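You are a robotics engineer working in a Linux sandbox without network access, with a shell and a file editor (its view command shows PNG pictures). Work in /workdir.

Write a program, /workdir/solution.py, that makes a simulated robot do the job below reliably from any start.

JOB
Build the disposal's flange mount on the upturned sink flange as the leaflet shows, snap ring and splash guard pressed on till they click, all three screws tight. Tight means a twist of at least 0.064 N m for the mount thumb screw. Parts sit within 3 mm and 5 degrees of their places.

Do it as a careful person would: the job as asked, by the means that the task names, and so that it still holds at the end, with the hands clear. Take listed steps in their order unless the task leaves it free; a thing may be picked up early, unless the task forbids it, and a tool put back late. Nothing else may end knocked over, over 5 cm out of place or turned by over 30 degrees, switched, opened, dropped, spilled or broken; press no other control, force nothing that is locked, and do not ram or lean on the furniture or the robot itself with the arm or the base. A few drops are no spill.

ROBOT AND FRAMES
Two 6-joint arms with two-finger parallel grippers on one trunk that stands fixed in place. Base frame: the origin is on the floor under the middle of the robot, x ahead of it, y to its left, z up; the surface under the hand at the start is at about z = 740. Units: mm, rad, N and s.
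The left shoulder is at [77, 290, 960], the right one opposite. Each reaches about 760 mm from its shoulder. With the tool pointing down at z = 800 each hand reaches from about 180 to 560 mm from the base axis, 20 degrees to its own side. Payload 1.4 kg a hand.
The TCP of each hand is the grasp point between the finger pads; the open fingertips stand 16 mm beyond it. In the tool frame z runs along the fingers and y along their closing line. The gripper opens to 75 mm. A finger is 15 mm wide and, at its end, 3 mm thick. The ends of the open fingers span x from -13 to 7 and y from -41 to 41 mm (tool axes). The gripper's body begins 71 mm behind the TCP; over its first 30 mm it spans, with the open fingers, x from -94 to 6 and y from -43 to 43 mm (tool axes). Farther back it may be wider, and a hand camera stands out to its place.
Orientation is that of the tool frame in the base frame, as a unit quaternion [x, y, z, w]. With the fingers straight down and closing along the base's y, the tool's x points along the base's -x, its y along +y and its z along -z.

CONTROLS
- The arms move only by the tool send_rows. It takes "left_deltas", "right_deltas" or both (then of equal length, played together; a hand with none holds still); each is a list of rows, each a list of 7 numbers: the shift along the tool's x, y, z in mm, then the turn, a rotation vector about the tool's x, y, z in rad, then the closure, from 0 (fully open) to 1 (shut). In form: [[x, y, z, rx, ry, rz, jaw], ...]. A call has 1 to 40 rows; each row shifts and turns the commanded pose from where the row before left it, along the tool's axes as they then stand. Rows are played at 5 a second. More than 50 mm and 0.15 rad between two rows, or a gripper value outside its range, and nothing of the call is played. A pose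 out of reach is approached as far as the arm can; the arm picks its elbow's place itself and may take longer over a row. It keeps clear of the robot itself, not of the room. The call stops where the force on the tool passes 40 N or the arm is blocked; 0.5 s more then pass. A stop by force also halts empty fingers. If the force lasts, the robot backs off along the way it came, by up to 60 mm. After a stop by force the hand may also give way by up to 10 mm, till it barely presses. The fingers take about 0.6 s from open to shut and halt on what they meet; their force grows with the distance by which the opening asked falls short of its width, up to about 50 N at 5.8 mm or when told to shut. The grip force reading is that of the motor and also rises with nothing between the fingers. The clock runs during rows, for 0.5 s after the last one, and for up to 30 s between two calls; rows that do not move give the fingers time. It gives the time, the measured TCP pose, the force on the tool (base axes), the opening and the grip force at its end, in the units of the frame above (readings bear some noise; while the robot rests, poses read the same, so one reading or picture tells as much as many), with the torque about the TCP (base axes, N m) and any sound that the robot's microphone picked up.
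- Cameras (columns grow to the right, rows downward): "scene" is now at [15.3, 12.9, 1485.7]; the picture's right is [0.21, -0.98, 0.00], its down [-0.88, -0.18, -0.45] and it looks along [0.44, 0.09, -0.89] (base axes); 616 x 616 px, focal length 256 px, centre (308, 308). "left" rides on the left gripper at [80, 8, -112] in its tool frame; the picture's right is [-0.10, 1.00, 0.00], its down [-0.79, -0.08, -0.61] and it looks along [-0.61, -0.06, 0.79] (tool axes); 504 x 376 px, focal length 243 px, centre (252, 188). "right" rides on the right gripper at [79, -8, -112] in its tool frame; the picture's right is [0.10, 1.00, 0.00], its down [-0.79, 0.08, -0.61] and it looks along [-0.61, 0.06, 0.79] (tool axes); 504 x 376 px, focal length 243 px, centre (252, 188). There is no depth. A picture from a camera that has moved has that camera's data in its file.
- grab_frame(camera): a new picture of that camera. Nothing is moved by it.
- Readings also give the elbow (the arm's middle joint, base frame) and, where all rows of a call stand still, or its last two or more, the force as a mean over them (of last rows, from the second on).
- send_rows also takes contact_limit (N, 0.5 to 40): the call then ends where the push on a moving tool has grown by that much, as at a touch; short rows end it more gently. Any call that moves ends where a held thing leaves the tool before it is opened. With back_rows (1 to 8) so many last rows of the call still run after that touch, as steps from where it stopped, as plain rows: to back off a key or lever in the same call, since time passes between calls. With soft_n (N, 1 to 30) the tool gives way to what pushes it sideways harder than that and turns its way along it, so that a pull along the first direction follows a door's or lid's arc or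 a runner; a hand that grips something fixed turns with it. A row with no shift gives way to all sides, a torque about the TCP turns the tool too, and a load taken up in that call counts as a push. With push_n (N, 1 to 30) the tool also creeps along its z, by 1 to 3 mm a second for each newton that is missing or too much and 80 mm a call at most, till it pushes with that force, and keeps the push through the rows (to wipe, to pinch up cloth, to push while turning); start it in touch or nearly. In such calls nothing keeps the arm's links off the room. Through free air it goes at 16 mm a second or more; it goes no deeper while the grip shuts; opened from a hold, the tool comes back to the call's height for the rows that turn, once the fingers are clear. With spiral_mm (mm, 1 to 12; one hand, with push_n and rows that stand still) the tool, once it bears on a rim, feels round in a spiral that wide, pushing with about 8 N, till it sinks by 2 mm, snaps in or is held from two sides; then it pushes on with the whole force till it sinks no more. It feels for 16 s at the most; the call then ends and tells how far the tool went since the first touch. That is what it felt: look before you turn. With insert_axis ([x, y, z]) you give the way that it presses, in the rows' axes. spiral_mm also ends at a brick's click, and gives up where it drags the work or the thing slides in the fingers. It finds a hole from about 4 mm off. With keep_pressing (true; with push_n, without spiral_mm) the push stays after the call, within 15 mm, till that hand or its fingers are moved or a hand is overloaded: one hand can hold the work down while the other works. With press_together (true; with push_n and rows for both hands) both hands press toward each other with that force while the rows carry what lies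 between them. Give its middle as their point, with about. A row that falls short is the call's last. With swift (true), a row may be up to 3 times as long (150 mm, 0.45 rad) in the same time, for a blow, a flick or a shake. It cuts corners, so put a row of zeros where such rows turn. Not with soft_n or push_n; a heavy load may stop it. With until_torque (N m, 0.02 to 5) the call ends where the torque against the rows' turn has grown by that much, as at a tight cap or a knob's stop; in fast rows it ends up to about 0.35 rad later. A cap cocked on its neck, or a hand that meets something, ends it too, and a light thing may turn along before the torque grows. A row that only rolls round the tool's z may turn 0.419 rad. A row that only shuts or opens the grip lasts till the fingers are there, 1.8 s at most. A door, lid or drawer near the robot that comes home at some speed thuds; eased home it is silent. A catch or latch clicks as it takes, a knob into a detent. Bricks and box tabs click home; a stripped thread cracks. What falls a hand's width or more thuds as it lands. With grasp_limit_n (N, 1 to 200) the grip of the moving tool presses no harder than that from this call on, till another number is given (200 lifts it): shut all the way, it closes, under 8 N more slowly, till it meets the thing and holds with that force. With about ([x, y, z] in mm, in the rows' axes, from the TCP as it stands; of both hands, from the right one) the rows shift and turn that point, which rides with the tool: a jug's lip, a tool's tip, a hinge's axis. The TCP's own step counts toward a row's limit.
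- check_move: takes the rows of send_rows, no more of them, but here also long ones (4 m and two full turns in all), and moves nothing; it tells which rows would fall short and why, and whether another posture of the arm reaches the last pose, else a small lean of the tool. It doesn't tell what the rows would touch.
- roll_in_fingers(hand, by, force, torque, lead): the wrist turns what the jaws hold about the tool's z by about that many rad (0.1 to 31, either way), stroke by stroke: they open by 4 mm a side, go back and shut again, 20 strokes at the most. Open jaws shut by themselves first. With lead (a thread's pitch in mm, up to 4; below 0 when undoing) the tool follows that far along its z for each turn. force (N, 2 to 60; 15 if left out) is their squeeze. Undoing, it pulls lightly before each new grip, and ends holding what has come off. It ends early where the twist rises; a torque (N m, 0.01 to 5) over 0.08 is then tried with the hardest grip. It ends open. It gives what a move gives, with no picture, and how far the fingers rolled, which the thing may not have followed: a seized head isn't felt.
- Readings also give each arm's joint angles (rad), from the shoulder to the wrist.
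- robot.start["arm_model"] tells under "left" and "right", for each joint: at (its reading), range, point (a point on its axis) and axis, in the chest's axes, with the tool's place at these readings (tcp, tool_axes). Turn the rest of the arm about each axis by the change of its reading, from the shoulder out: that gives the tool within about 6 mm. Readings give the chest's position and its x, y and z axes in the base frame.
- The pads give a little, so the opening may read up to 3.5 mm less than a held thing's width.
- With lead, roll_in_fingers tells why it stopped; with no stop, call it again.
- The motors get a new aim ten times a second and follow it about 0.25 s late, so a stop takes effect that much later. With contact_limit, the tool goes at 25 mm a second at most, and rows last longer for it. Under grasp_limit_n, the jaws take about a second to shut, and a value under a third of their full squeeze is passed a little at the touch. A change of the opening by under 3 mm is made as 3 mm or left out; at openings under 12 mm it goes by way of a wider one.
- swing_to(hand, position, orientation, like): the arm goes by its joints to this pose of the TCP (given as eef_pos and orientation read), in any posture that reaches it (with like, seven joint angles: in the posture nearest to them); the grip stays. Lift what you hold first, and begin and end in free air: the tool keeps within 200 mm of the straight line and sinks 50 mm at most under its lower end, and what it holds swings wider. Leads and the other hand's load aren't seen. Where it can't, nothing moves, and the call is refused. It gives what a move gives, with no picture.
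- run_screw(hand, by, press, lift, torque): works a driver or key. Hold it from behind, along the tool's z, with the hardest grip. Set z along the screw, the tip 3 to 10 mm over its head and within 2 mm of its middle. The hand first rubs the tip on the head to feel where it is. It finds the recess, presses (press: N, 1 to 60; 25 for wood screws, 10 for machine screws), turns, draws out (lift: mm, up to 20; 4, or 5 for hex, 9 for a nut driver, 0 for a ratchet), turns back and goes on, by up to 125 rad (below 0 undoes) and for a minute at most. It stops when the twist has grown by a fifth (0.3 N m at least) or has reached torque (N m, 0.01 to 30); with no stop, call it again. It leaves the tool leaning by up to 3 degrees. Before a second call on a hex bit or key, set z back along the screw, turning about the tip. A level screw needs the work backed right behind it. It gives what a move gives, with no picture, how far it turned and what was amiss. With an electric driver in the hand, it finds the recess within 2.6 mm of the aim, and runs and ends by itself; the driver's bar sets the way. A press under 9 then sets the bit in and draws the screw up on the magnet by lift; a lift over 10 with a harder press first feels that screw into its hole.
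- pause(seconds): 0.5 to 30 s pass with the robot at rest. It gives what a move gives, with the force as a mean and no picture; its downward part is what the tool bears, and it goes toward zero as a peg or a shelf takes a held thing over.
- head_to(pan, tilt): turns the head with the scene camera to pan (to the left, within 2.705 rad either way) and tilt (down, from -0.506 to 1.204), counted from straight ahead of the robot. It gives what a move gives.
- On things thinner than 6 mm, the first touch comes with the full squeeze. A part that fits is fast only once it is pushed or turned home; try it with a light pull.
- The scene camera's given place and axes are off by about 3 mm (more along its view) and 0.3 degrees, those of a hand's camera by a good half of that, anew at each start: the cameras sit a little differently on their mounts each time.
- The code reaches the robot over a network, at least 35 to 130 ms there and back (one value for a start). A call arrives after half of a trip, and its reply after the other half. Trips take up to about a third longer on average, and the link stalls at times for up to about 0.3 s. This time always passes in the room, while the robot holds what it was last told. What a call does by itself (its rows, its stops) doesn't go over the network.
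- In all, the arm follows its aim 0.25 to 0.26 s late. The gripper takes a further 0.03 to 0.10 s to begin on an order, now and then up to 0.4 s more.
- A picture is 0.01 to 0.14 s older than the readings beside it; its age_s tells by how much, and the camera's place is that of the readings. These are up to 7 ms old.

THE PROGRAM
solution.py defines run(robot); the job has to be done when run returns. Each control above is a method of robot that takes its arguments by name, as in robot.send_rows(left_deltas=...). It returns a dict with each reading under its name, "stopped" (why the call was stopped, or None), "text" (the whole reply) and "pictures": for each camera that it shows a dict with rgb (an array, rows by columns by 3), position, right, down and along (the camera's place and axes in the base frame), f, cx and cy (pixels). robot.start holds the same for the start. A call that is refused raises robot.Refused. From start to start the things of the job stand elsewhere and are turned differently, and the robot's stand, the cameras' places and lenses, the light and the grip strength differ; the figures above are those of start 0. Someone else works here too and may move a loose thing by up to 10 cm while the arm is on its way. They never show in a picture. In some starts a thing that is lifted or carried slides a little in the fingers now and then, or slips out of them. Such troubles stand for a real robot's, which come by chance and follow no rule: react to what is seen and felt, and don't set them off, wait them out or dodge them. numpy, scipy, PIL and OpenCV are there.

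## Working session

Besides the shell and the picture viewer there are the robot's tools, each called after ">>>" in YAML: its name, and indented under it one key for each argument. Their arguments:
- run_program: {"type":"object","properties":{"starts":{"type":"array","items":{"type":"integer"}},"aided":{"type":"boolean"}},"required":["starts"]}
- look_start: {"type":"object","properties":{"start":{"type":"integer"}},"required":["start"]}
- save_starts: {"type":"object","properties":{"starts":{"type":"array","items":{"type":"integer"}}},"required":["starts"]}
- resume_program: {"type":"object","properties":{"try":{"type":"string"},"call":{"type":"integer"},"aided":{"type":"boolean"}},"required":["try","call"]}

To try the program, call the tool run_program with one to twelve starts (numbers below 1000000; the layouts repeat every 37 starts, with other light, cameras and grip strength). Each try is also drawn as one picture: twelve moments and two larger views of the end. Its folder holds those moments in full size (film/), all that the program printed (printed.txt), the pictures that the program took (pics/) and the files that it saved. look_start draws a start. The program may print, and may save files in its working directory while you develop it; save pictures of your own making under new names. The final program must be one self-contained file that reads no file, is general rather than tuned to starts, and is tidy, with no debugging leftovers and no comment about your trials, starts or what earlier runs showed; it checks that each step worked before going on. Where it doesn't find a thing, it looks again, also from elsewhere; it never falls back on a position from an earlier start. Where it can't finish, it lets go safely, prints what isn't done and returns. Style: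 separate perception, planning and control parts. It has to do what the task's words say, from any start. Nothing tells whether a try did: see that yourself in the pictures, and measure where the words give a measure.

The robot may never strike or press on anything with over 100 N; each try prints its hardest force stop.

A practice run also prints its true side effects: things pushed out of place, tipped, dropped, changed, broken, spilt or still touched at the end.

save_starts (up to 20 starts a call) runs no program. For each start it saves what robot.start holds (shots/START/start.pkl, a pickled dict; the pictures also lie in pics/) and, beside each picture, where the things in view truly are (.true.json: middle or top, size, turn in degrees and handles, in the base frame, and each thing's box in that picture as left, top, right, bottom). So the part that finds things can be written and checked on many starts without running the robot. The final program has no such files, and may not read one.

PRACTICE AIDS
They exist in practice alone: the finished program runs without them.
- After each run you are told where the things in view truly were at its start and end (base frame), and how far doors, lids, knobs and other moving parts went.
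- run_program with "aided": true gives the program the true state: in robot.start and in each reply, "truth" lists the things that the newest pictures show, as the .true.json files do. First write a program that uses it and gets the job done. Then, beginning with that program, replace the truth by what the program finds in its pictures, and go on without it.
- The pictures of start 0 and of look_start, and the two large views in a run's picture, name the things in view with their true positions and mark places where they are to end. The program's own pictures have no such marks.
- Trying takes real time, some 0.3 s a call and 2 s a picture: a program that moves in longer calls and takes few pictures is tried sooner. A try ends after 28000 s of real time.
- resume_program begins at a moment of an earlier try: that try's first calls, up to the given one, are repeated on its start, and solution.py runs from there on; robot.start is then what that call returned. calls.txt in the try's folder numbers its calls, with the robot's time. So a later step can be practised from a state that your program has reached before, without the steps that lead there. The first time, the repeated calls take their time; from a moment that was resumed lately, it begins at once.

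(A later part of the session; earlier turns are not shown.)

```bash
cd /workdir && cat src/d_find.py src/e_bench.py src/g_arm.py
```

```text
# ======================================================================
# Perception: finding things
# ======================================================================

def likely_places(view, shape, frame, reach, count, keys=False):
    """The best few places within reach of a pose, at its height and attitude, by the edges around them."""
    coarse = float(np.clip(1.7 * view.focal / norm(view.eye - frame[:3, 3]), 1.0, 3.0))
    smooth = cv2.GaussianBlur(view.channels, (0, 0), 0.8 * coarse)
    slopes = np.stack(np.gradient(smooth, axis=(1, 0)), -1) * coarse
    places, tile = view.ground(view.grid(round(2 * coarse)), frame[2, 3]), 24
    wanted = np.linalg.norm(places - frame[:3, 3], axis=-1) < reach
    scores = np.zeros(wanted.shape, np.float32)
    for top, left in itertools.product(range(0, scores.shape[0], tile), range(0, scores.shape[1], tile)):
        area = np.s_[top:top + tile, left:left + tile]
        spots = places[area][wanted[area]]
        if not len(spots):
            continue
        rows, _, out = view.expect(shape, pose(frame, spots.mean(0)), clip=False)
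        used = np.flatnonzero((rows[:, 13] == 0) | keys)
        used = used[np.linspace(0, len(used) - 1, min(len(used), 56)).astype(int)]
        looks, out = rows[used, 9:12], out[used]
        at = view.project(spots[:, None] + rows[used, :3] @ frame[:3, :3].T)
        seen, index = view.shows(at), np.clip(at, 0, view.size - 1).astype(int)
        slope = slopes[index[..., 1], index[..., 0]]
        across = -np.einsum("gncd,nd->gnc", slope, out)
        along = np.linalg.norm(np.einsum("gncd,nd->gnc", slope, out[:, ::-1] * [1, -1]), axis=2)
        edge = np.where(looks.any(1), (across * looks).sum(2), np.linalg.norm(across, axis=2))
        votes = np.clip((edge - along) / 0.012, 0, 1) * seen
        scores[area][wanted[area]] = votes.sum(1) / np.maximum(seen.sum(1), 0.75 * len(used))
    peaks = np.flatnonzero((scores == cv2.dilate(scores, np.ones((5, 5)))) & (scores > 0.15))
    peaks = peaks[np.argsort(-scores.flat[peaks])[:count]]
    return [(scores.flat[peak], pose(frame, places.reshape(-1, 3)[peak])) for peak in peaks]


def search(view, shape, frames, reach, leeway, others=(), count=5, keys=False):
    """Fits of a shape within reach of any of these poses, the best first."""
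    places = sorted((place for frame in frames for place in likely_places(view, shape, frame, reach, count, keys)),
                    key=lambda place: -place[0])
    fits = [fit_shape(view, shape, frame, leeway, (4, 3, 2, 1.5, 1, 1), others, keys=keys)
            for _, frame in places[:count]]
    return sorted((fit for fit in fits if fit.has_colour(others)), key=lambda fit: -fit.merit)


def tumbled(point):
    """Poses in which a ring may come to lie over a point: on the table, the board or the neck, or between them."""
    slopes = [(0, 0)] + [(tilt * math.cos(way), tilt * math.sin(way))
                         for tilt in (0.18, 0.38, 0.6) for way in np.arange(0, 360, 45) * DEG]
    return [shift(*point[:2], TABLE + height) @ turn(*slope) for height in range(6, 78, 14) for slope in slopes]


def find_board(view, near, others=()):
    """The board's fit, turned as nearly like the given pose as its square allows, or None."""
    def fit_from(frame):
        return fit_shape(view, BOARD, laid(frame, TABLE), [30, 30, 15, 0.06, 0.06, 0.15],
                         (8, 6, 4, 3, 2, 1.5, 1, 1), others)

    best = fit_shape(view, BOARD, near, [6, 6, 4, 0.02, 0.02, 0.03], others=others, prior=laid(near, TABLE))
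    if best.merit < 0.65:
        best = max(best, fit_from(near), key=lambda fit: fit.merit)
    if best.merit < 0.58:
        places = [place for yaw in np.arange(-40, 50, 10) * DEG
                  for place in likely_places(view, BOARD, level(*near[:2, 3], TABLE, yaw_of(near) + yaw), 280, 2, True)]
        places = sorted(places, key=lambda place: -place[0])[:4]
        best = max([best] + [fit_from(frame) for _, frame in places], key=lambda fit: fit.merit)
    return best if best.merit > 0.5 and best.support > 0.58 else None


def label_signs(fit):
    """For each side of the board, from -y round to -x, how much it looks like the labelled one; 0 if unseen."""
    signs, along = np.zeros(4), np.r_[np.arange(-60, 60, 2), np.arange(-96, -87), np.arange(88, 97)]
    face = np.array([(x, -100, z) for x in along for z in range(10, 22, 2)], float)
    for side in range(4):
        frame = fit.frame @ turn(z=side * math.pi / 2)
        towards, points = apply(inverse(frame), fit.view.eye) - (0, -100, 15), apply(frame, face)
        warmth, seen = fit.view.sample(fit.view.project(points)[None])[0, :, 1], fit.view.sees(points)
        middle, ends = warmth[seen & (np.abs(face[:, 0]) < 70)], warmth[seen & (np.abs(face[:, 0]) > 70)]
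        if -towards[1] > 0.2 * norm(towards) and len(middle) > 100 and len(ends) > 30:
            signs[side] = np.median(ends) - np.median(middle) - 0.045
    return signs


def tray_points(view):
    """Places on the table that the green trays cover."""
    green = cv2.erode((view.channels[..., 2] > 0.07).astype(np.uint8), np.ones((5, 5))) > 0
    rows, columns = np.nonzero((green & ~view.blocked)[::3, ::3])
    points = view.ground(3.0 * np.c_[columns, rows], TABLE + 4)
    return points[np.linalg.norm(points - view.eye, axis=1) < 600, :2]


def fit_held(view, shape, tool, held, gripped, others=()):
    """Fits a thing between the fingertips, and tells whether it has slid there since it was gripped.

    What the picture leaves open, such as the distance of a screw, is taken from how it was gripped.
    Only a clearly better fit is believed against that.
    """
    pivot = pose(tool, apply(tool @ held, (0, 0, HEAD_FOOT + 4))) if shape is SCREW else tool @ shift(2, 0, 11)
    swivel = 0.001 if shape is SCREW else 0.03 if shape.tabs else 0.15
    firm = [0.3, 1.5, 1, 0.03, 0.04, swivel] if shape is SCREW else [0.8, 0.8, 0.8, 0.03, 0.03, swivel]
    loose = firm if shape is SCREW else [4, 2, 4, 0.06, 0.1, swivel]

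    def fit_from(frame, leeway, prior=None, spreads=(4, 2.5, 1.5, 1, 1)):
        return fit_shape(view, shape, frame, leeway, spreads, others, prior, pivot)

    def moved(x, z, roll, pitch):
        return pivot @ shift(x, 0, z) @ turn(roll, pitch) @ inverse(pivot) @ tool @ held

    free, slid = fit_from(tool @ held, loose), False
    if free.support < 0.72:
        if shape is SCREW:
            moves = itertools.product([0], range(0, 13, 3), [0], (0, -0.12, 0.12, -0.25, 0.25, -0.4, 0.4))
        else:
            moves = [*itertools.product((0, -5, 5), (0, 7), (0, -0.08, 0.08), (0, -0.12, 0.12)),
                     *((0, 5, *droop) for tilt in (-0.3, -0.19, 0.19, 0.3) for droop in ((tilt, 0), (0, tilt)))]
        free = max([free] + [fit_from(moved(*move), loose) for move in moves], key=lambda fit: fit.merit)
    if shape is SCREW or free.support < 0.6:
        best = fit_from(tool @ held, firm, tool @ gripped)
    else:
        best = fit_from(free.frame, firm, tool @ gripped, (2, 1.5, 1, 1))
    if free.support > max(0.74, best.support + 0.16):
        LOG('      slid: free fit taken %.2f %.2f' % (best.support, free.support))  # dev
        best, slid = free, True
    turned = read_turn(best, np.zeros(360), others) if shape is GUARD else None
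    if turned is not None:
        best.frame = turned
    return best, slid


def swept(section, azimuth=0.0):
    """Points given by radius and height, at each degree round the z axis."""
    angle = azimuth + np.arange(360) * DEG
    return np.stack([np.outer(section[:, 0], np.cos(angle)), np.outer(section[:, 0], np.sin(angle)),
                     np.outer(section[:, 1], np.ones(360))], -1).reshape(-1, 3)


def mark_profile(fit, others=()):
    """For each degree by which the ring may be turned from its pose, the evidence for or against its mark there.

    A mark looks like the ring and stands out from both its flanks; it counts by how many pixels it would fill.
    """
    view, shape, frame = fit.view, fit.shape, fit.frame
    section, azimuth, half, look = shape.mark
    local, half = swept(section, azimuth), round(half / DEG)
    eye, points = apply(inverse(frame), view.eye), apply(frame, local)
    behind = eye + (local - eye) * (eye[2] + 1) / (eye[2] - local[:, 2:])
    free = (view.sees(points, others) & ~shape.hides(behind, eye, slack=-0.4, count=1)).reshape(-1, 360)
    pixels = view.project(points).reshape(-1, 360, 2)
    value = view.sample(pixels) @ look

    def window(first, last):
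        total, count = (sum(np.roll(rows, -k, 1) for k in range(first, last + 1)) for rows in (value * free, free))
        return np.where(count > (last - first + 1) / 3, total / np.maximum(count, 1), np.nan)

    inside = window(1 - half, half - 1)
    flanks = np.fmax(window(-2 * half - 2, -half - 2), window(half + 2, 2 * half + 2))
    unlike = np.maximum(0, fit.colour(others) @ look - inside)
    votes = np.tanh((inside - flanks) / 0.12) * np.exp(-0.5 * (unlike / 0.06) ** 2) - 0.4 / shape.folds
    counted, cells = ~np.isnan(votes), np.where(free, pixels.astype(int) @ [1, 1000], -1)
    area = np.array([len(np.unique(cells[counted[:, k]].take(range(k + 1 - half, k + half), 1, mode="wrap")))
                     for k in range(360)])
    profile = np.nansum(votes, 0) / np.maximum(counted.sum(0), 1) * np.minimum(1, area / 80)
    return np.tile(profile.reshape(shape.folds, -1).sum(0), shape.folds)


def slit_profile(fit, others=()):
    """For each degree by which the guard may be turned from its pose, how well its eight slits show there."""
    view, frame = fit.view, fit.frame
    local = swept(np.array([(radius, 3.0) for radius in range(12, 30)]))
    points = apply(frame, local)
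    free = view.sees(points, others) & ~GUARD.hides(local, apply(inverse(frame), view.eye), slack=-1.5, count=2)
    free = free.reshape(-1, 360)
    free &= np.roll(free, 5, 1) & np.roll(free, -5, 1)
    colour = view.sample(view.project(points).reshape(-1, 360, 2))
    line = ((colour - (np.roll(colour, 5, 1) + np.roll(colour, -5, 1)) / 2) * free[..., None]).mean(0)
    return 3 * np.tile(np.linalg.norm(line, axis=1).reshape(8, -1).sum(0), 8)


def read_turn(fit, profile, others=(), least=0.25):
    """Adds a view's evidence to a profile; gives the turned pose once the profile has one clear peak, else None."""
    shape = fit.shape
    profile += slit_profile(fit, others) if shape is GUARD else mark_profile(fit, others)
    peak, period = profile.argmax(), 360 / shape.folds
    rival = profile[np.abs(wrap(np.arange(360) - peak, period)) > min(20, period / 4)].max()
    LOG('      profile', peak, 'peak %.2f rival %.2f' % (profile[peak], rival))  # dev
    if profile[peak] < least or profile[peak] < 1.6 * rival:
        return None
    frame = fit.frame @ turn(z=wrap(peak, period) * DEG)
    if shape in (GASKET, MOUNTING_RING):
        frame = fit_shape(fit.view, shape, frame, [2, 2, 2, 0.02, 0.02, 0.06], (2.5, 1.5, 1, 1), others).frame
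    return frame


class Bench:
    """What is known of the things on the table.

    Loose parts are kept as sightings, each a score and a pose; mounted parts as their poses on the board,
    and the screws as their heights in the lugs of the mounting ring.
    """

    def __init__(self, parts):
        self.board, self.trays = None, np.zeros((0, 2))
        self.sightings, self.mounted, self.screws = {part: [] for part in parts}, {}, {}

    @property
    def ring_yaw(self):
        """How the mounting ring is turned on the board."""
        return yaw_of(self.mounted[MOUNTING])

    @ring_yaw.setter
    def ring_yaw(self, yaw):
        self.mounted[MOUNTING] = level(*self.mounted[MOUNTING][:3, 3], yaw)

    def foot(self, lug=None):
        """The frame on the table under the neck, or under a lug."""
        if lug is None:
            return self.board
        return self.board @ turn(z=self.ring_yaw + lug) @ shift(LUG_RING, 0, 0)

    def place_of(self, part, lug=None):
        return self.board @ self.mounted[part] if lug is None else self.foot(lug) @ shift(0, 0, self.screws[lug])

    def stack(self, without=None):
        """The board and what is on it, but for one part or one lug's screw, as shapes with their poses."""
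        return ([(BOARD, self.board)]
                + [(part.shape, self.place_of(part)) for part in self.mounted if part is not without]
                + [(SCREW, self.place_of(THUMB_SCREW, lug)) for lug in self.screws if lug != without])

    def around(self, frame):
        """The things that a hand has to keep clear of when it takes the part at this pose."""
        return self.stack() + [(part.resting_shape, place) for part, sightings in self.sightings.items()
                               for score, place in sightings if score > 0.6 and norm(place[:2, 3] - frame[:2, 3]) > 30]

    def see_board(self, view, others=(), near=None):
        """Fits the board and notes its pose; None if it is not in view."""
        if near is None:
            near, others = self.board, list(others) + self.stack()[1:]
        fit = find_board(view, near, others)
        LOG('      board', fit and 'sup %.2f merit %.2f %s' % (fit.support, fit.merit, fmt(fit.frame)), TRUE('flange'))  # dev
        if fit:
            SHOW(view, 'board', [(BOARD, fit.frame)])  # dev
            self.board = fit.frame
        return fit

    def track_board(self, view, others=()):
        """The same from close by, where little of it shows, after a short move of the hand."""
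        fit = fit_shape(view, BOARD, self.board, [2, 2, 1, 0.006, 0.006, 0.008], (3, 2, 1.2, 1),
                        list(others) + self.stack()[1:])
        LOG('      track', 'sup %.2f share %.2f key %.2f %s' % (fit.support, fit.share, fit.keyed, fmt(fit.frame)), TRUE('flange'))  # dev
        if fit.support < 0.6 or fit.share < 0.15:
            return self.see_board(view, others)
        SHOW(view, 'track', [(BOARD, fit.frame)])  # dev
        self.board = fit.frame
        return fit

    def see_mounted(self, view, part, lug=None, play=1.5):
        """Fits a mounted part near its noted place, in a view in which the board has been seen."""
        leeway = [1.0, 1.0, play, 0.03, 0.03, part.leeway(0, True)[5]]
        fit = fit_shape(view, part.shape, self.place_of(part, lug), leeway,
                        others=self.stack(part if lug is None else lug))
        LOG('      mounted', part.name, 'sup %.2f share %.2f' % (fit.support, fit.share), fmt(inverse(self.board) @ fit.frame), TRUE(part.name, True))  # dev
        SHOW(view, 'mounted', [(part.shape, fit.frame)])  # dev
        return fit

    def see_lugs(self, view, others=()):
        """Notes how the mounting ring, with its screws, is turned now; tells whether that is clear."""
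        shape = mounting_ring_shape([(lug, height - MOUNTING.seat) for lug, height in self.screws.items()])
        others = list(others) + [thing for thing in self.stack(MOUNTING) if thing[0] is not SCREW]
        fits = []
        for change in sorted(range(-56, 57, 7), key=abs):
            frame = self.board @ level(0, 0, MOUNTING.seat, self.ring_yaw + change * DEG)
            fits.append(fit_shape(view, shape, frame, [1, 1, 0.15, 0.002, 0.002, 0.05], others=others))
            if fits[-1].keyed > 0.6:
                break
        best = max(fits, key=lambda fit: fit.keyed)
        rival = max([fit.keyed for fit in fits if abs(yaw_of(inverse(best.frame) @ fit.frame)) > 8 * DEG] + [0.23])
        clear = best.keyed > min(0.45, 1.3 * rival)
        if clear:
            self.mounted[MOUNTING] = laid(inverse(self.board) @ best.frame, MOUNTING.seat)
        LOG('      lugs', 'sup %.2f key %.2f rival %.2f n %d' % (best.support, best.keyed, rival, len(fits)), fmt(inverse(self.board) @ best.frame), TRUE('mounting ring', True))  # dev
        SHOW(view, 'lugs', [(MOUNTING_RING, best.frame)])  # dev
        return clear

    def confirm(self, view, part, lug, yaw):
        """Notes a part as mounted if a view, in which the board has been seen, shows it in its place."""
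        before = dict(self.mounted), dict(self.screws)
        if lug is None:
            self.mounted[part] = level(0, 0, part.seat, yaw)
        else:
            self.screws[lug] = part.seat
        if MOUNTING in self.mounted:
            self.see_lugs(view)
        fit = self.see_mounted(view, part, lug, play=3.0 if lug is None else 1.5)
        place = inverse(self.board) @ fit.frame
        sits = fit.support > part.shape.proof - 0.13 and abs(place[2, 3] - part.seat) < 4 and tilt_of(place) < 5 * DEG
        if not sits:
            self.mounted, self.screws = before
        return sits

    def note(self, part, frame, score):
        """Adds a sighting, which replaces those at the same place and inherits their scores."""
        score += self.forget(part, frame)
        self.sightings[part].append((score, frame))

    def forget(self, part, frame):
        same = [norm(place[:2, 3] - frame[:2, 3]) < 25 for _, place in self.sightings[part]]
        score = sum(score for (score, _), here in zip(self.sightings[part], same) if here)
        self.sightings[part] = [sighting for sighting, here in zip(self.sightings[part], same) if not here]
        return score

    def find(self, view, part, near, reach, count=5):
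        """The good fits of a loose part within reach of a point, the best first, one for each place."""
        found = []
        for fit in search(view, part.resting_shape, [shift(*near[:2], TABLE + part.lying)], reach, part.leeway(10),
                          self.stack(), count):
            place = fit.frame[:3, 3]
            if (fit.support > fit.shape.proof and fit.merit > 0.45 and norm(place[:2] - self.board[:2, 3]) > 90
                    and place[0] < 700 and all(norm(place - other.frame[:3, 3]) > 25 for other in found)):
                found.append(fit)
                LOG('      found', part.name, 'sup %.2f merit %.2f' % (fit.support, fit.merit), fmt(fit.frame), TRUE(part.name))  # dev
        SHOW(view, 'find', [(part.resting_shape, fit.frame) for fit in found])  # dev
        return found

    def find_near(self, view, part, near):
        """The fit of a loose part at a point, or not far from it if it has been moved; or None."""
        return next(iter(self.find(view, part, near, 25) or self.find(view, part, near, 140, 8)), None)

    def find_fallen(self, view, part, near):
        """The fit of a part that has fallen near a point and may lie aslant, or None."""
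        fits = search(view, part.shape, tumbled(near), 130, [10, 10, 10, 0.15, 0.15, 0.001], self.stack(), 30)
        for fit in fits[:2]: LOG('      fallen', part.name, 'sup %.2f merit %.2f' % (fit.support, fit.merit), fmt(fit.frame), TRUE(part.name))  # dev
        SHOW(view, 'fallen', [(part.shape, fit.frame) for fit in fits[:1]])  # dev
        return fits[0] if fits and fits[0].merit > 0.6 else None

    def scan(self, view, near, parts):
        """Notes the trays and the loose parts that a wide view shows."""
        self.trays = np.vstack([self.trays, tray_points(view)])
        for part in parts:
            for fit in self.find(view, part, near, 330, 14 if part.shape is SCREW else 6):
                self.note(part, fit.frame, fit.merit)

    def refit(self, view, part, frame):
        """A loose part's pose, from a view close to where it was last seen; None if it is not there."""
        shape, others = part.resting_shape, self.stack()
        fits = [fit_shape(view, shape, frame, part.leeway(4, True), others=others)]
        if fits[0].support < 0.7:
            fits += search(view, shape, [frame], 20, part.leeway(6, True), others, 4, keys=True)
        fit = max(fits, key=lambda fit: fit.merit)
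        LOG('      refit', part.name, 'sup %.2f first %.2f share %.2f' % (fit.support, fits[0].support, fit.share), fmt(fit.frame), TRUE(part.name))  # dev
        SHOW(view, 'refit', [(shape, fit.frame)])  # dev
        return fit.frame if fit.support > shape.proof - 0.15 else None


# ======================================================================
# Planning: the arm's model
# ======================================================================

def twist(axis, point, angle):
    matrix = rotation(axis * angle)
    return pose(matrix, point - matrix @ point)


class Kinematics:
    """One arm as its motors read it: a turret, three joints in a plane, and a wrist."""

    def __init__(self, model, chest):
        self.moving = [i for i, axis in enumerate(model["axis"]) if norm(axis) > 0.5]
        self.rest, self.limits, points, axes = (np.array(model[k], float)[self.moving]
                                                for k in ("at", "range", "point", "axis"))
        self.points, self.axes = points + chest, axes / np.linalg.norm(axes, axis=1, keepdims=True)
        self.tool = pose(Rotation.from_matrix(np.array(model["tool_axes"]).T).as_matrix(),
                         np.array(model["tcp"]) + chest)
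        self.base = self.points[0]
        along = np.linalg.lstsq(np.c_[self.axes[4], -self.axes[5]], self.points[5] - self.points[4], rcond=None)[0]
        wrist = self.points[4] + along[0] * self.axes[4]
        self.wrist = apply(inverse(self.tool), wrist)
        self.ahead = np.cross(self.axes[1], UP)
        chain = np.diff([*self.points[:4], wrist], axis=0)
        self.links = chain @ self.ahead + 1j * chain[:, 2]

    def forward(self, joints):
        """The tool's pose, and a point on each joint's axis with that axis."""
        frame, points, axes = np.eye(4), [], []
        for point, axis, angle in zip(self.points, self.axes, joints - self.rest):
            points.append(apply(frame, point))
            axes.append(frame[:3, :3] @ axis)
            frame = frame @ twist(axis, point, angle)
        return frame @ self.tool, np.array(points), np.array(axes)

    def solve(self, target):
        """The joint angles for a pose with the elbow up, or None beyond the arm's length."""
        wrist = apply(target, self.wrist) - self.base
        heading = math.atan2(wrist[1], wrist[0])
        ahead = np.array([math.cos(heading), math.sin(heading), 0])
        pointing, resting = target[:3, 2], self.tool[:3, 2]
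        pitch = -np.angle(complex(pointing @ ahead, pointing[2]) / complex(resting @ self.ahead, resting[2]))
        span = complex(wrist @ ahead, wrist[2]) - self.links[0] - self.links[3] * np.exp(-1j * pitch)
        upper, fore, length = abs(self.links[1]), abs(self.links[2]), abs(span)
        if not 30 < length < upper + fore - 0.01:
            return None
        raised = np.angle(span) + math.acos((upper ** 2 + length ** 2 - fore ** 2) / (2 * upper * length))
        shoulder = -wrap(raised - np.angle(self.links[1]))
        elbow = -wrap(np.angle((span - upper * np.exp(1j * raised)) / self.links[2])) - shoulder
        turret = wrap(heading - math.atan2(self.ahead[1], self.ahead[0])) * self.axes[0, 2]
        left = rotation(self.axes[1] * -pitch) @ rotation(self.axes[0] * -turret) @ target[:3, :3]
        swing = math.atan2(np.cross(resting, left[:, 2]) @ self.axes[4], resting @ left[:, 2])
        roll = rotation_vector(rotation(self.axes[4] * -swing) @ left @ self.tool[:3, :3].T) @ self.axes[5]
        joints = self.rest + [turret, shoulder, elbow, pitch - shoulder - elbow, swing, roll]
        joints[5] = wrap(joints[5])
        return joints

    def margin(self, joints):
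        """How far the joints are from their limits and the elbow from being straight."""
        if joints is None:
            return -1.0
        return min((joints - self.limits[:, 0]).min(), (self.limits[:, 1] - joints).min(), joints[2] - 0.3)


class Calibration:
    """Learns where the tool truly is from pictures of the board, which lies level on the table.

    Unknown are the joints' zeros, the wrist's sag, the shoulder's pose, the camera's mount and the board's place.
    """

    SPREAD = np.array([0.005, 0.02, 0.02, 0.05, 0.05, 0.025, 0.007, 0.007,
                       3, 3, 5, 0.008, 0.012, 0.002, 0.6, 0.6, 0.8, 0.002, 0.002, 0.002])
    EXPECTED = np.array([0, 0.018, -0.01, 0, 0, 0, 0.011, 0.019, 0, 0, 0, 0, -0.012, 0, 0, 0, 0, 0, 0, 0])
    SLACK = np.array([0.0033, 0.0005, 0, 0.0002, 0.0008, 0.0008])
    NOISE = np.diag(np.array([0.8, 0.8, 1.2, 0.003, 0.003, 0.003]) ** 2)

    def __init__(self, kinematics, mount):
        self.kinematics, self.mount = kinematics, mount
        self.forget()

    def forget(self):
        self.values, self.sightings, self.board, self.misfit = self.EXPECTED.copy(), [], None, 0.0

    def _model(self, joints, way):
        tool, points, axes = self.kinematics.forward(joints)
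        weight = np.cross(apply(tool, (-35, 0, -100)) - points[3:5], (0, 0, -0.01))
        load = (weight * axes[3:5]).sum(1)
        angles = self.values[:6] - self.SLACK * way
        angles[3:5] += self.values[6:8] * load
        error = shift(*self.values[8:11]) @ twist(self.values[11:14], points[0], 1.0)
        for axis, point, angle in zip(axes, points, angles):
            error = error @ twist(axis, point, angle)
        return error @ tool, points, axes, load

    def tool(self, joints, way=0.0):
        """The tool's true pose; way tells, from -1 to 1, in which direction each motor last pulled."""
        return self._model(joints, way)[0]

    def camera(self, tool):
        return tool @ nudged(self.mount, self.values[14:20])

    def joints_for(self, target, way=0.0, passes=3):
        """The joint angles that truly bring the tool to a pose, or None."""
        joints = self.kinematics.solve(target)
        for _ in range(passes):
            if joints is None:
                return None
            joints = self.kinematics.solve(
                self.kinematics.forward(joints)[0] @ inverse(self.tool(joints, way)) @ target)
        return joints

    def learn(self, joints, way, fit):
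        """Takes in a fit of the board, seen at these joint angles."""
        covariance = 3 * np.linalg.inv(fit.information + 1e-4 * np.eye(6)) + self.NOISE
        if self.board is None:
            self.board = level(*fit.frame[:2, 3], TABLE, yaw_of(fit.frame))
        self.sightings.append((joints, way, inverse(fit.view.camera) @ fit.frame, np.linalg.inv(covariance)))
        for robust in (False, False, True, True):
            self._improve(robust)

    def agree_with(self, other):
        """Shifts this arm's idea of the table to the other arm's, unless the board was moved in between."""
        gap = other.board[:3, 3] - self.board[:3, 3]
        if norm(gap) < 45:
            self.values[8:11] += gap
            self.board = shift(*gap) @ self.board

    def _improve(self, robust):
        count = len(self.values)
        normal = np.diag(np.r_[1 / self.SPREAD ** 2, 1e-6, 1e-6, 1e-6])
        pull = np.r_[(self.EXPECTED - self.values) / self.SPREAD ** 2, 0, 0, 0]
        self.misfit = norm((self.EXPECTED - self.values) / self.SPREAD) ** 2
        for joints, way, seen, weight in self.sightings:
            tool, points, axes, load = self._model(joints, way)
            camera = self.camera(tool)
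            frame = camera @ seen
            miss, place, slope = offset(frame, self.board), frame[:3, 3], np.zeros((6, count + 3))
            slope[:, :6] = np.c_[np.cross(axes, place - points), axes].T
            slope[:, 6:8] = slope[:, 3:5] * load
            for first, basis, pivot in ((8, np.eye(3), points[0]), (14, tool[:3, :3].T, camera[:3, 3])):
                slope[:3, first:first + 3] = basis.T
                slope[:, first + 3:first + 6] = np.c_[np.cross(basis, place - pivot), basis].T
            slope[[0, 1, 5], [count, count + 1, count + 2]] = -1
            self.misfit += miss @ weight @ miss
            if robust:
                weight = weight / (1 + miss @ weight @ miss / 20)
            normal += slope.T @ weight @ slope
            pull -= slope.T @ weight @ miss
        step = np.linalg.solve(normal, pull)
        self.values = self.values + step[:count]
        self.board = nudged(self.board, np.r_[step[count:count + 2], 0, 0, 0, step[-1]])
```

```bash
cd /workdir && cat src/h_plan.py
```

```text
# ======================================================================
# Planning: grasps, viewpoints and paths
# ======================================================================

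TIP = np.array([4.6, 0, 16.0])
PASSING = 900.0
CAGE = 30.0
ROUND = range(0, 360, 15)


def attitude(yaw, lean):
    """The tool pointing down, its camera side turned by yaw from the robot and its wrist leaning to that side."""
    return turn(z=yaw) @ DOWN @ turn(y=-lean)


def tips_at(point, yaw, lean, x=TIP[0]):
    return shift(*point) @ attitude(yaw, lean) @ shift(-x, 0, -TIP[2])


def viewpoint(point, yaw, lean, distance):
    """A tool pose from which the hand's camera sees a point just short of the fingertips."""
    facing = attitude(yaw, lean)
    place = point - apply(facing, [80 - distance * math.sin(20 * DEG), 0, distance * math.cos(20 * DEG) - 112])
    return pose(facing, (*place[:2], max(place[2], TABLE + 135)))


def hand_points(opening):
    """Points on the outline of the fingers, the gripper's body and the camera, in the tool frame."""
    points = [(104, y, -108) for y in (-15, 15)]
    points += [(x, y, -71) for x in (7, -27, -60, -94) for y in (-67, -33, 0, 33, 67)]
    for z, thickness in ((16, 2), (12, 2.5), (8, 3.2), (0, 4.7), (-10, 6.6), (-20, 10), (-32, 15), (-45, 20)):
        back = min(2.6, 0.95 * z - 14)
        points += [(x, sign * (opening / 2 + y), z) for sign in (-1, 1)
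                   for x, y in ((6.6, 0), (6.6, thickness), (back / 2 + 3.3, thickness / 2), (back, 1))]
    return np.array(points, float)


@dataclass
class Pinch:
    """A way to hold a ring's wall or tab, or at radius 0 a screw's head, with the fingertips at a height on the part.

    The jaws close along the radius, or edgewise, across it.
    """

    radius: float
    azimuths: Sequence[int]
    tips: float
    opening: float
    widths: tuple
    edgewise: bool = False

    def grasps(self, lean):
        """The tool's poses on the part."""
        return [turn(z=azimuth * DEG) @ tips_at((self.radius, 0, self.tips), yaw * DEG, lean, 1 + 8 * max(0.0, lean))
                for azimuth in self.azimuths for yaw in ((0, 180) if self.edgewise else (-90, 90))]

    def holds(self, opening):
        return self.widths[0] <= opening <= self.widths[1]


@dataclass(eq=False)
class Part:
    """A loose part. Heights are those of its underside over the table.

    It lies about so high and tilted by so much. On the board it starts on at its entry, is let go at its
    lowest, and comes to rest at its seat. The spare pinch only serves to turn it where it lies.
    """

    name: str
    shape: Shape
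    weight: float
    lying: float
    sway: float
    entry: float
    lowest: float
    seat: float
    pinches: Sequence[Pinch]
    spare: Optional[Pinch] = None

    @property
    def resting_shape(self):
        return SCREW_IN_SLEEVE if self.shape is SCREW else self.shape

    def lies_ready(self, frame):
        """Whether this is a pose in which it may lie on the table."""
        return frame[2, 3] < TABLE + self.lying + 10 and tilt_of(frame) < 10 * DEG

    def leeway(self, spread, keys=False):
        turning = keys and self.shape in (GASKET, MOUNTING_RING)
        return [spread, spread, 6, self.sway, self.sway, 0.06 if turning else 0.001]

    def yaws(self):
        """The yaws that it may have on the board, each with a cost if it is not as the leaflet shows."""
        step = 360 // self.shape.folds if self.shape.folds else ROUND.step
        return [(yaw * DEG, 0 if yaw % step == 0 else 10 + abs(wrap(yaw, step)) / 100) for yaw in ROUND]


BETWEEN_LUGS = [lug + gap for lug in (90, 210, 330) for gap in (30, 45, 60, 75, 90)]
BY_HEAD = Pinch(0, ROUND[:12], 39.5, 34, (15, 23))
FIBER_GASKET = Part("fiber gasket", GASKET, 0.3, 11, 0.08, 74, 35, 34,
                    [Pinch(74.3, [0], 5, 22, (0.7, 6)), Pinch(74.3, [0], 4, 32, (12, 20), edgewise=True)],
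                    Pinch(51, ROUND[3:-2], -0.5, 34, (13, 21)))
BACKUP = Part("backup ring", BACKUP_RING, 1.6, 4, 0.03, 74, 39, 37, [Pinch(66.6, ROUND, 2.8, 22, (0.7, 6))])
MOUNTING = Part("mounting ring", MOUNTING_RING, 2.1, 4, 0.03, 74, 69, 40, [Pinch(46.6, BETWEEN_LUGS, 7, 26, (4, 11))])
SNAP = Part("snap ring", SNAP_RING, 0.2, 10, 0.12, 74, 69, 58,
            [Pinch(46.6, [0], 7, 22, (0.7, 6)), Pinch(46.6, [0], 6, 30, (10, 18), edgewise=True)],
            Pinch(44.8, ROUND[3:-2], -0.5, 22, (1.5, 7)))
THUMB_SCREW = Part("thumb screw", SCREW, 0.3, 7, 0.02, 56, 47, 47.5, [Pinch(0, ROUND[:12], 36, 34, (15, 23))])
SPLASH_GUARD = Part("splash guard", GUARD, 0.5, 4, 0.03, 74, 68, 68, [Pinch(35.6, ROUND, 13.5, 22, (1.5, 8))])
PARTS = FIBER_GASKET, BACKUP, MOUNTING, SNAP, THUMB_SCREW, SPLASH_GUARD


class Arm:
    """Tells how well one arm can take a pose.

    Cupboards may hang beside the work, so wrist and elbow keep within a span about as wide as the trays lie.
    """

    def __init__(self, kinematics, calibration):
        self.kinematics, self.calibration, self.body = kinematics, calibration, Shape()
        self.span, self.clearance = 345.0, 9.0
        self.body.solid(-1, 9000, 0, CHEST_TOP, (CHEST_FRONT - 9000, 0))
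        self.body.solid(-1, 60, 0, 1060, kinematics.base[:2])

    def work_over(self, trays):
        if len(trays):
            self.span = max(self.span, np.percentile(trays[:, 1] * np.sign(self.kinematics.base[1]), 99) + 20)

    def heading(self, point):
        return math.atan2(*(point[:2] - self.kinematics.base[:2])[::-1])

    def distance(self, point):
        return norm(point[:2] - self.kinematics.base[:2])

    @staticmethod
    def is_blind(tool):
        """Whether the robot's chest hides the fingertips from the hand's camera."""
        tip, eye = apply(tool, [TIP, (80, 0, -112)])
        return tip[2] < CHEST_TOP < eye[2] and np.interp(CHEST_TOP, [tip[2], eye[2]], [tip[0], eye[0]]) < CHEST_FRONT

    def body_gap(self, joints, points):
        """How near points that ride with the tool come to the robot's body."""
        return self.body.gap(apply(self.kinematics.forward(joints)[0], points))

    def strain(self, tool, opening=0.0, obstacles=(), room=3.0):
        """0 for an easy pose, up to about 2 near the arm's limits, and infinite for one that it cannot take."""
        joints = self.calibration.joints_for(tool, passes=2)
        margin, points = self.kinematics.margin(joints), hand_points(opening)
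        if margin < 0.06:
            return math.inf
        reading, (_, _, elbow, *_), _ = self.kinematics.forward(joints)
        outside = max(abs(apply(tool, self.kinematics.wrist)[1]), abs(elbow[1]) + 40) - self.span
        body = self.body.gap(apply(reading, points)) - self.clearance
        gap = min((shape.gap(apply(inverse(frame) @ tool, points)) for shape, frame in obstacles), default=99)
        if outside > 40 or body < 0 or gap < room:
            return math.inf
        costs = 1.2 - 3 * margin, 2 - body / 8, 0.6 - 0.1 * (gap - room), outside / 15, 4 * self.is_blind(tool)
        return sum(max(0.0, cost) for cost in costs)

    def within_reach(self, tool):
        """The pose, or else the nearest one toward the middle of the arm's range; None if there is none."""
        heading = self.heading(tool[:3, 3])
        easy = self.kinematics.base[:2] + 330 * np.array([math.cos(heading), math.sin(heading)])
        way = np.array([max(easy[0], 350), np.clip(easy[1], -220, 220)]) - tool[:2, 3]
        poses = (shift(*share * way, 0) @ tool for share in np.linspace(0, 1, 2 + int(norm(way) / 15)))
        return next((frame for frame in poses if self.strain(frame, 30) < 1.1), None)


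class Transfer:
    """Plans how one arm takes a part from where it lies to one of its goals, which are given with their costs."""

    LEANS = (0, 0), (10, 0.1), (20, 0.5), (-10, 0.8), (27, 1.2), (35, 2.5)

    def __init__(self, arm, part, around_start, around_goal):
        self.arm, self.part, self.known = arm, part, {}
        self.around_start, self.around_goal = around_start + [(TABLE_TOP, np.eye(4))], around_goal

    def _strain(self, tool, lift, opening, obstacles):
        key = (lift, opening, *np.round(tool[:3].ravel() * 100).astype(int))
            self.known[key] = self.arm.strain(tool, opening, obstacles)
            if self.known[key] < math.inf:
                self.known[key] += self.arm.strain(shift(0, 0, lift) @ tool, opening)

    def _taking(self, tool, pinch):
        return self._strain(tool, 60, pinch.opening, self.around_start)

    def _giving(self, tool, pinch):
        return self._strain(shift(0, 0, 3) @ tool, 40, 14 + pinch.widths[1], self.around_goal)

    def _easiest(self, pinches, start, goals, letting_go):
        """The least cost, with its pinch and grasp."""
        best = math.inf, None, None
        for (lean, lean_cost), pinch in itertools.product(self.LEANS, pinches):
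            effort = lean_cost + pinch.edgewise + 2.5 * (pinch is self.part.spare)
            for grasp in pinch.grasps(lean * DEG) if effort < best[0] else ():
                taking = effort + self._taking(start @ grasp, pinch)
                for goal, goal_cost in goals:
                    if taking + goal_cost < best[0]:
                        cost = taking + goal_cost + letting_go(goal @ grasp, pinch)
                        best = min(best, (cost, pinch, grasp), key=lambda option: option[0])
        return best

    def plan(self, start, goals, home=None):
        """The cost, the pinch and the grasp; and how to lay the part down at its home first, if that is easier."""
        part = self.part
        best = *self._easiest(part.pinches, start, goals, self._giving), None
        for angle in ROUND if home is not None and part.spare else ():
            turned = home @ turn(z=angle * DEG)
            onward = 2 + abs(wrap(angle, 360)) / 1000 + self._easiest(part.pinches, turned, goals[:1], self._giving)[0]
            if onward < best[0]:
                first = self._easiest([*part.pinches, part.spare], start, [(turned, onward)], self._taking)
                best = min(best, (*first, turned), key=lambda option: option[0])
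        return best


def plan_drag(arms, board, trays):
    """The pull toward the robot after which both arms work best on the board.

    The board keeps off the trays, and comes hardly nearer than they lie, so that it stays on the table.
    """
    def covered(frame):
        local = apply(inverse(frame), np.c_[trays, np.full(len(trays), TABLE)])
        return (np.abs(local[:, :2]).max(1) < 108).sum()

    def cost(pull):
        near, far = sorted(arm.distance(board[:3, 3] + pull) for arm in arms)
        return max(0, near - 440) + 0.7 * max(0, far - 510) + 0.1 * norm(pull) + 12 * pull.any()

    front = apply(board, [(x, y, 0) for x in (-100, 100) for y in (-100, 100)])[:, 0].min()
    room = min(board[0, 3] - 380, front - np.percentile(trays[:, 0], 1) + 30) if len(trays) else 0
    pulls = [np.zeros(3)]
    for angle in np.arange(-30, 31, 10) * DEG:
        for length in range(20, 111, 5):
            pull = -length * np.array([math.cos(angle), math.sin(angle), 0])
            if -pull[0] > room or covered(shift(*pull) @ board) > covered(board) + 3:
                break
            pulls.append(pull)
    return min(pulls, key=cost)


def plan_hold(arm, board, pull, tips, obstacles):
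    """The pinch of the neck's wall, relative to the board, by which the arm can best pull the board; or None."""
    ahead = (math.atan2(pull[1], pull[0]) - yaw_of(board)) / DEG

    def cost(option):
        tool = board @ option[0]
        return option[1] * DEG + arm.strain(tool, 22, obstacles) + arm.strain(shift(0, 0, 40) @ tool) \
            + arm.strain(shift(*pull) @ tool, 22)

    best = min(((grasp, abs(side) + lean) for side in range(-60, 61, 15) for lean in (0, 10, 20)
                for grasp in Pinch(40.5, [ahead + side], tips, 22, (2, 8)).grasps(lean * DEG)), key=cost)
    return best[0] if cost(best) < math.inf else None


def plan_presses(arm, board, ear):
    """Poses, the best first, in which the open fingertips straddle the neck as near its middle as they can."""
    def straddle(azimuth, distance, z):
        return board @ turn(z=azimuth) @ tips_at((distance, 0, z), 0, 0, 6.6)

    def cost(azimuth):
        tool = straddle(azimuth, 19, 59)
        if min(abs(wrap(azimuth + side * 61 * DEG - ear)) for side in (-1, 1)) < 24 * DEG:
            return math.inf
        return arm.strain(tool, 75) + arm.strain(shift(0, 0, 50) @ tool, 75) + arm.distance(tool[:3, 3]) / 100

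    options, chosen = sorted((cost(azimuth), azimuth) for azimuth in np.array(ROUND) * DEG), []
    for value, azimuth in options:
        if value < math.inf and all(abs(wrap(azimuth - other)) > 40 * DEG for other in chosen):
            chosen.append(azimuth)
    return [inverse(board) @ straddle(azimuth, 19, 0) for azimuth in chosen]


def over_head(head, yaw, lean):
    """The tool's pose that has a screw's head between the fingertips."""
    return tips_at(head, yaw, lean, 8 * lean)


def plan_stroke(arm, head, obstacles):
    """The tool's lean, and its yaws over the longest clockwise turn that it can give a screw's head."""
    best = 0, []
    for lean in (0, 8 * DEG, 14 * DEG):
        run = []
        for yaw in arm.heading(head) + np.arange(104, -105, -8) * DEG:
            tool = over_head(head, yaw, lean)
            fits = arm.strain(tool, 34, obstacles) + arm.strain(shift(0, 0, 30) @ tool) < math.inf
            run = run + [yaw] if fits else []
            best = max(best, (lean, run), key=lambda option: len(option[1]))
        if len(best[1]) >= 20:
            break
    return best


def plan_lug(arm, ring, lugs, may_turn):
    """The one of these lugs on which the arm can best work, and by how much to turn the mounting ring for that."""
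    def cost(option):
        lug, angle = option
        distance = arm.distance(apply(ring @ turn(z=lug + angle), (LUG_RING, 0, 0)))
        return max(0, distance - 440) + distance / 50 + 12 * bool(angle) + abs(angle) / DEG / 6

    return min(itertools.product(lugs, np.arange(-120, 121, 10) * DEG if may_turn else [0.0]), key=cost)


def plan_push(arms, ring, screws, angle):
    """How open jaws can lead a screw's head round the neck.

    Gives the arm, the tool's pose on the mounting ring, and as much of the angle as it can go; or None.
    """
    def cost(option):
        arm, grasp, awkward = option
        tools = [ring @ turn(z=way) @ grasp for way in (0, angle / 2, angle + math.copysign(12 * DEG, angle))]
        return awkward + sum(arm.strain(tool, CAGE) + arm.strain(shift(0, 0, 30) @ tool)
                             + arm.distance(tool[:3, 3]) / 300 for tool in tools)

    options = [(arm, turn(z=lug) @ over_head((LUG_RING, 0, height + BY_HEAD.tips), side + skew, lean),
                abs(skew) + 2 * lean)
               for arm in arms for lug, height in screws.items() for side in (0, math.pi)
               for skew in (0, -20 * DEG, 20 * DEG) for lean in (0, 14 * DEG)]
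    for most in (70 * DEG, 35 * DEG, 15 * DEG):
        angle = float(np.clip(angle, -most, most))
        best = min(options, key=cost)
        if cost(best) < math.inf:
            return best[0], best[1], angle
    return None
```

```bash
cd /workdir && cat src/k_hand.py
```

```text
# ======================================================================
# Control: one hand
# ======================================================================

class Trouble(Exception):
    """A step did not work."""


class OutOfReach(Trouble):
    """The arm cannot take a pose."""


class Hand:
    """Moves one tool to true poses, allowing for the arm's errors, friction and give."""

    LAG = np.array([4.5, 11, 9, 6, 8, 7]) / 1000
    STIFFNESS = np.array([80, 80, 80, 10, 10, 10]) * 1000

    def __init__(self, robot, side):
        self.robot, self.side, self.sign = robot, side, 1 if side == "left" else -1
        self.kinematics = Kinematics(robot.start["arm_model"][side], np.array(robot.start["chest position"]))
        self._read(robot.start)
        self.aim, self.closure, self.report = self.reading, 1 - min(self.opening, 75) / 75, ""
        self.way, self.sag, self.load = np.zeros(6), np.zeros(6), None
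        picture = robot.start["pictures"][side]
        axes = Rotation.from_matrix(np.c_[picture["right"], picture["down"], picture["along"]]).as_matrix()
        self.calibration = Calibration(self.kinematics, inverse(self.reading) @ pose(axes, picture["position"]))
        self.arm = Arm(self.kinematics, self.calibration)

    def _read(self, reply):
        self.reading = pose(Rotation.from_quat(reply[self.side + "_orientation"]).as_matrix(),
                            reply[self.side + "_eef_pos"])
        self.opening = reply[self.side + "_gripper_width"]
        self.force = np.array(reply[self.side + "_contact_force"])
        self.posture = [float(angle) for angle in reply[self.side + "_joint angles"]]
        self.joints = self.kinematics.solve(self.reading)
        if self.joints is None:
            self.joints = np.array(self.posture)[self.kinematics.moving]

    @property
    def tool(self):
        return self.calibration.tool(self.joints, self.way)

    def look(self):
        """A picture, taken once the arm has stopped swaying."""
        for _ in range(6):
            before = self.reading
            self._read(self.robot.pause(seconds=0.5))
            if norm(offset(self.reading, before)[:3]) < 0.5:
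                break
            LOG('      sway', offset(self.reading, before)[:3])  # dev
        picture = self.robot.grab_frame(camera=self.side)["pictures"][self.side]
        view = View(picture, self.calibration.camera(self.tool), self.side, self.opening)
        KEEP(self, view)  # dev
        return view

    def joints_for(self, target, way=None):
        joints = self.calibration.joints_for(target, self.way if way is None else way)
        if self.kinematics.margin(joints) < 0:
            raise OutOfReach(f"the {self.side} hand cannot reach {target[:3, 3].round()}")
        return joints

    def send(self, aims, rest=0, **options):
        """Plays rows through these aims, which are poses as the motors read them; tells whether all were played."""
        rows, last, pace = [], self.aim, 2.5 if options.get("swift") else 1
        for aim in aims:
            start, change = last, offset(aim, last)
            parts = math.ceil(max(1e-6, norm(change[:3]) / 45, norm(change[3:]) / 0.148) / pace)
            for part in range(1, parts + 1):
                point = nudged(start, change * part / parts)
                step, last = inverse(last) @ point, point
                rows.append([*map(float, step[:3, 3]), *map(float, rotation_vector(step)), float(self.closure)])
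        rows += [[0, 0, 0, 0, 0, 0, float(self.closure)]] * rest
        self.report = ""
        for first in range(0, len(rows), 40):
            reply = self.robot.send_rows(**{self.side + "_deltas": rows[first:first + 40]}, **options)
            self._read(reply)
            self.report += reply["text"]
            if reply["stopped"] or "out of reach" in reply["text"]:
                self.aim, self.sag = self.reading, np.zeros(6)
                self.renew_aim()
                return False
        self.aim = last
        return True

    def renew_aim(self):
        """Gives the arm its aim anew, as a stop of either hand resets the aims of both."""
        try:
            self._read(self.robot.swing_to(hand=self.side, position=self.aim[:3, 3].tolist(), like=self.posture,
                                           orientation=Rotation.from_matrix(self.aim[:3, :3]).as_quat().tolist()))
        except self.robot.Refused:
            pass

    def _give(self, joints, force, point):
        """How far the soft joints give when the tool exerts a force at a point."""
        tool, points, axes = self.kinematics.forward(joints)
        return np.cross(axes, apply(tool, point) - points) @ force / self.STIFFNESS

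    def _aim_for(self, joints):
        lift = self._give(joints, self.load.part.weight * UP, self.load.held[:3, 3]) if self.load else 0
        return self.kinematics.forward(joints + self.LAG * self.way + self.sag + lift)[0]

    def _insist(self, played):
        if played:
            return
        if "out of reach" in self.report:
            self.arm.clearance += 4
            raise OutOfReach(f"the {self.side} hand fell short")
        raise Trouble(f"the {self.side} hand was stopped")

    def follow(self, path, rest=1, **options):
        """Moves through joint angles, each motor leading by what its friction takes."""
        aims, farthest = [], self.joints
        for joints in path:
            change = joints - farthest
            moving = (change * self.way > 0) | (np.abs(change) > 0.002)
            self.way, farthest = np.where(moving, np.sign(change), self.way), np.where(moving, joints, farthest)
            aims.append(self._aim_for(joints))
        return self.send(aims, rest, **options)

    def move(self, *targets, stride=25.0):
        """Goes straight from pose to pose."""
        path = []
        for start, target in zip((self.tool, *targets), targets):
            change = offset(target, start)
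            count = max(1, math.ceil(norm(change[:3]) / stride), math.ceil(norm(change[3:]) * 250 / stride))
            path += [self.joints_for(nudged(start, change * k / count)) for k in range(1, count + 1)]
        self._insist(self.follow(path))

    def rise(self, height, stride=25.0):
        """Goes up by a height, and toward the robot as far as the arm's length makes it."""
        above = shift(0, 0, height) @ self.tool
        if self.kinematics.margin(self.calibration.joints_for(above, self.way)) < 0.02:
            above = self.arm.within_reach(above)
        if above is None:
            raise OutOfReach(f"the {self.side} hand cannot rise")
        self.move(above, stride=stride)

    def lift_to(self, height):
        if self.tool[2, 3] < height - 5:
            self.rise(height - self.tool[2, 3])

    def swing(self, target, stride=25.0):
        """Goes to a pose by the joints, never sinking under the lower end, and bowing out round the robot's body."""
        start, goal, first = self.joints, self.joints_for(target), self.tool
        count = max(1, math.ceil(norm(target[:3, 3] - first[:3, 3]) / stride),
                    math.ceil(np.abs(goal - start).max() * 250 / stride))
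        outline = np.vstack([hand_points(self.opening), *([self.load.outline] if self.load else [])])
        room = min(22, self.arm.body_gap(start, outline), self.arm.body_gap(goal, outline)) - 2

        def waypoint(share, bow):
            joints = start + (goal - start) * share
            frame = shift(bow * math.sin(math.pi * share), 0, 0) @ self.calibration.tool(joints)
            frame[2, 3] = max(frame[2, 3], min(first[2, 3], target[2, 3]))
            moved = self.calibration.joints_for(frame)
            return moved if self.kinematics.margin(moved) > 0 else joints

        for bow in range(0, 101, 20):
            path = [waypoint(k / count, bow) for k in range(1, count)]
            if all(self.arm.body_gap(joints, outline) > room for joints in path):
                break
        if bow: LOG('      bow', bow)  # dev
        self._insist(self.follow(path + [goal]))

    def travel(self, target, height=PASSING):
        """Goes up to a clear height, across, and down to a pose."""
        self.lift_to(height)
        above = shift(0, 0, max(0.0, height - target[2, 3])) @ target
        if self.kinematics.margin(self.calibration.joints_for(above, self.way)) < 0.02:
            above = self.arm.within_reach(above)
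        if above is None:
            raise OutOfReach(f"the {self.side} hand cannot reach {target[:3, 3].round()}")
        self.swing(above)
        if not np.allclose(above, target):
            self.move(target)

    def settle(self, target, tolerance=0.5, run_up=15.0, tries=5, point=(0, 0, 0)):
        """Comes down on a pose again and again, till the given point of the tool stops on its mark."""
        change = self.joints_for(target) - self.joints_for(shift(0, 0, run_up) @ target)
        way = np.where(np.abs(change) > 0.004, np.sign(change), [1, 1, -1, -1, 1, 1])
        goal = self.joints_for(target, way)
        start = goal - way * np.maximum(np.abs(change), [0.012, 0.025, 0.025, 0.02, 0.02, 0.02])
        for attempt in range(tries):
            lifted = shift(0, 0, max(0.0, target[2, 3] + run_up / 2 - self.tool[2, 3])) @ self.tool
            self._insist(self.follow([self.joints_for(lifted), start - 0.004 * way]))
            self.way = way
            self._insist(self.send([self._aim_for(start + (goal - start) * k / 3) for k in range(4)], 1))
            self.sag = self.sag + (goal - self.joints) / min(3.0, attempt + 1.3)
            self.sag /= max(1.0, np.abs(self.sag).max() / 0.025)
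            miss = apply(self.tool, point) - apply(target, point)
            LOG('      settle', attempt, 'miss', miss, 'f', self.force, 'sag', self.sag * 1000)  # dev
            if norm(miss[:2]) < tolerance and abs(miss[2]) < 2 * tolerance:
                return

    def bear(self, targets, forces, rest=1):
        """Leans on poses with forces, by aiming as far beyond them as the soft joints give."""
        path = [self.joints_for(target) for target in targets]
        return self.send([self.kinematics.forward(joints + self._give(joints, force, TIP))[0]
                          for joints, force in zip(path, forces)], rest)

    def grip(self, opening, force=200):
        self.closure, self.sag = 1 - opening / 75, np.zeros(6)
        self.send([], 1, grasp_limit_n=force)

    def park(self):
        home = pose(DOWN, (290, self.sign * 330, 960))
        if norm(self.tool[:3, 3] - home[:3, 3]) > 40:
            self.travel(home)
```

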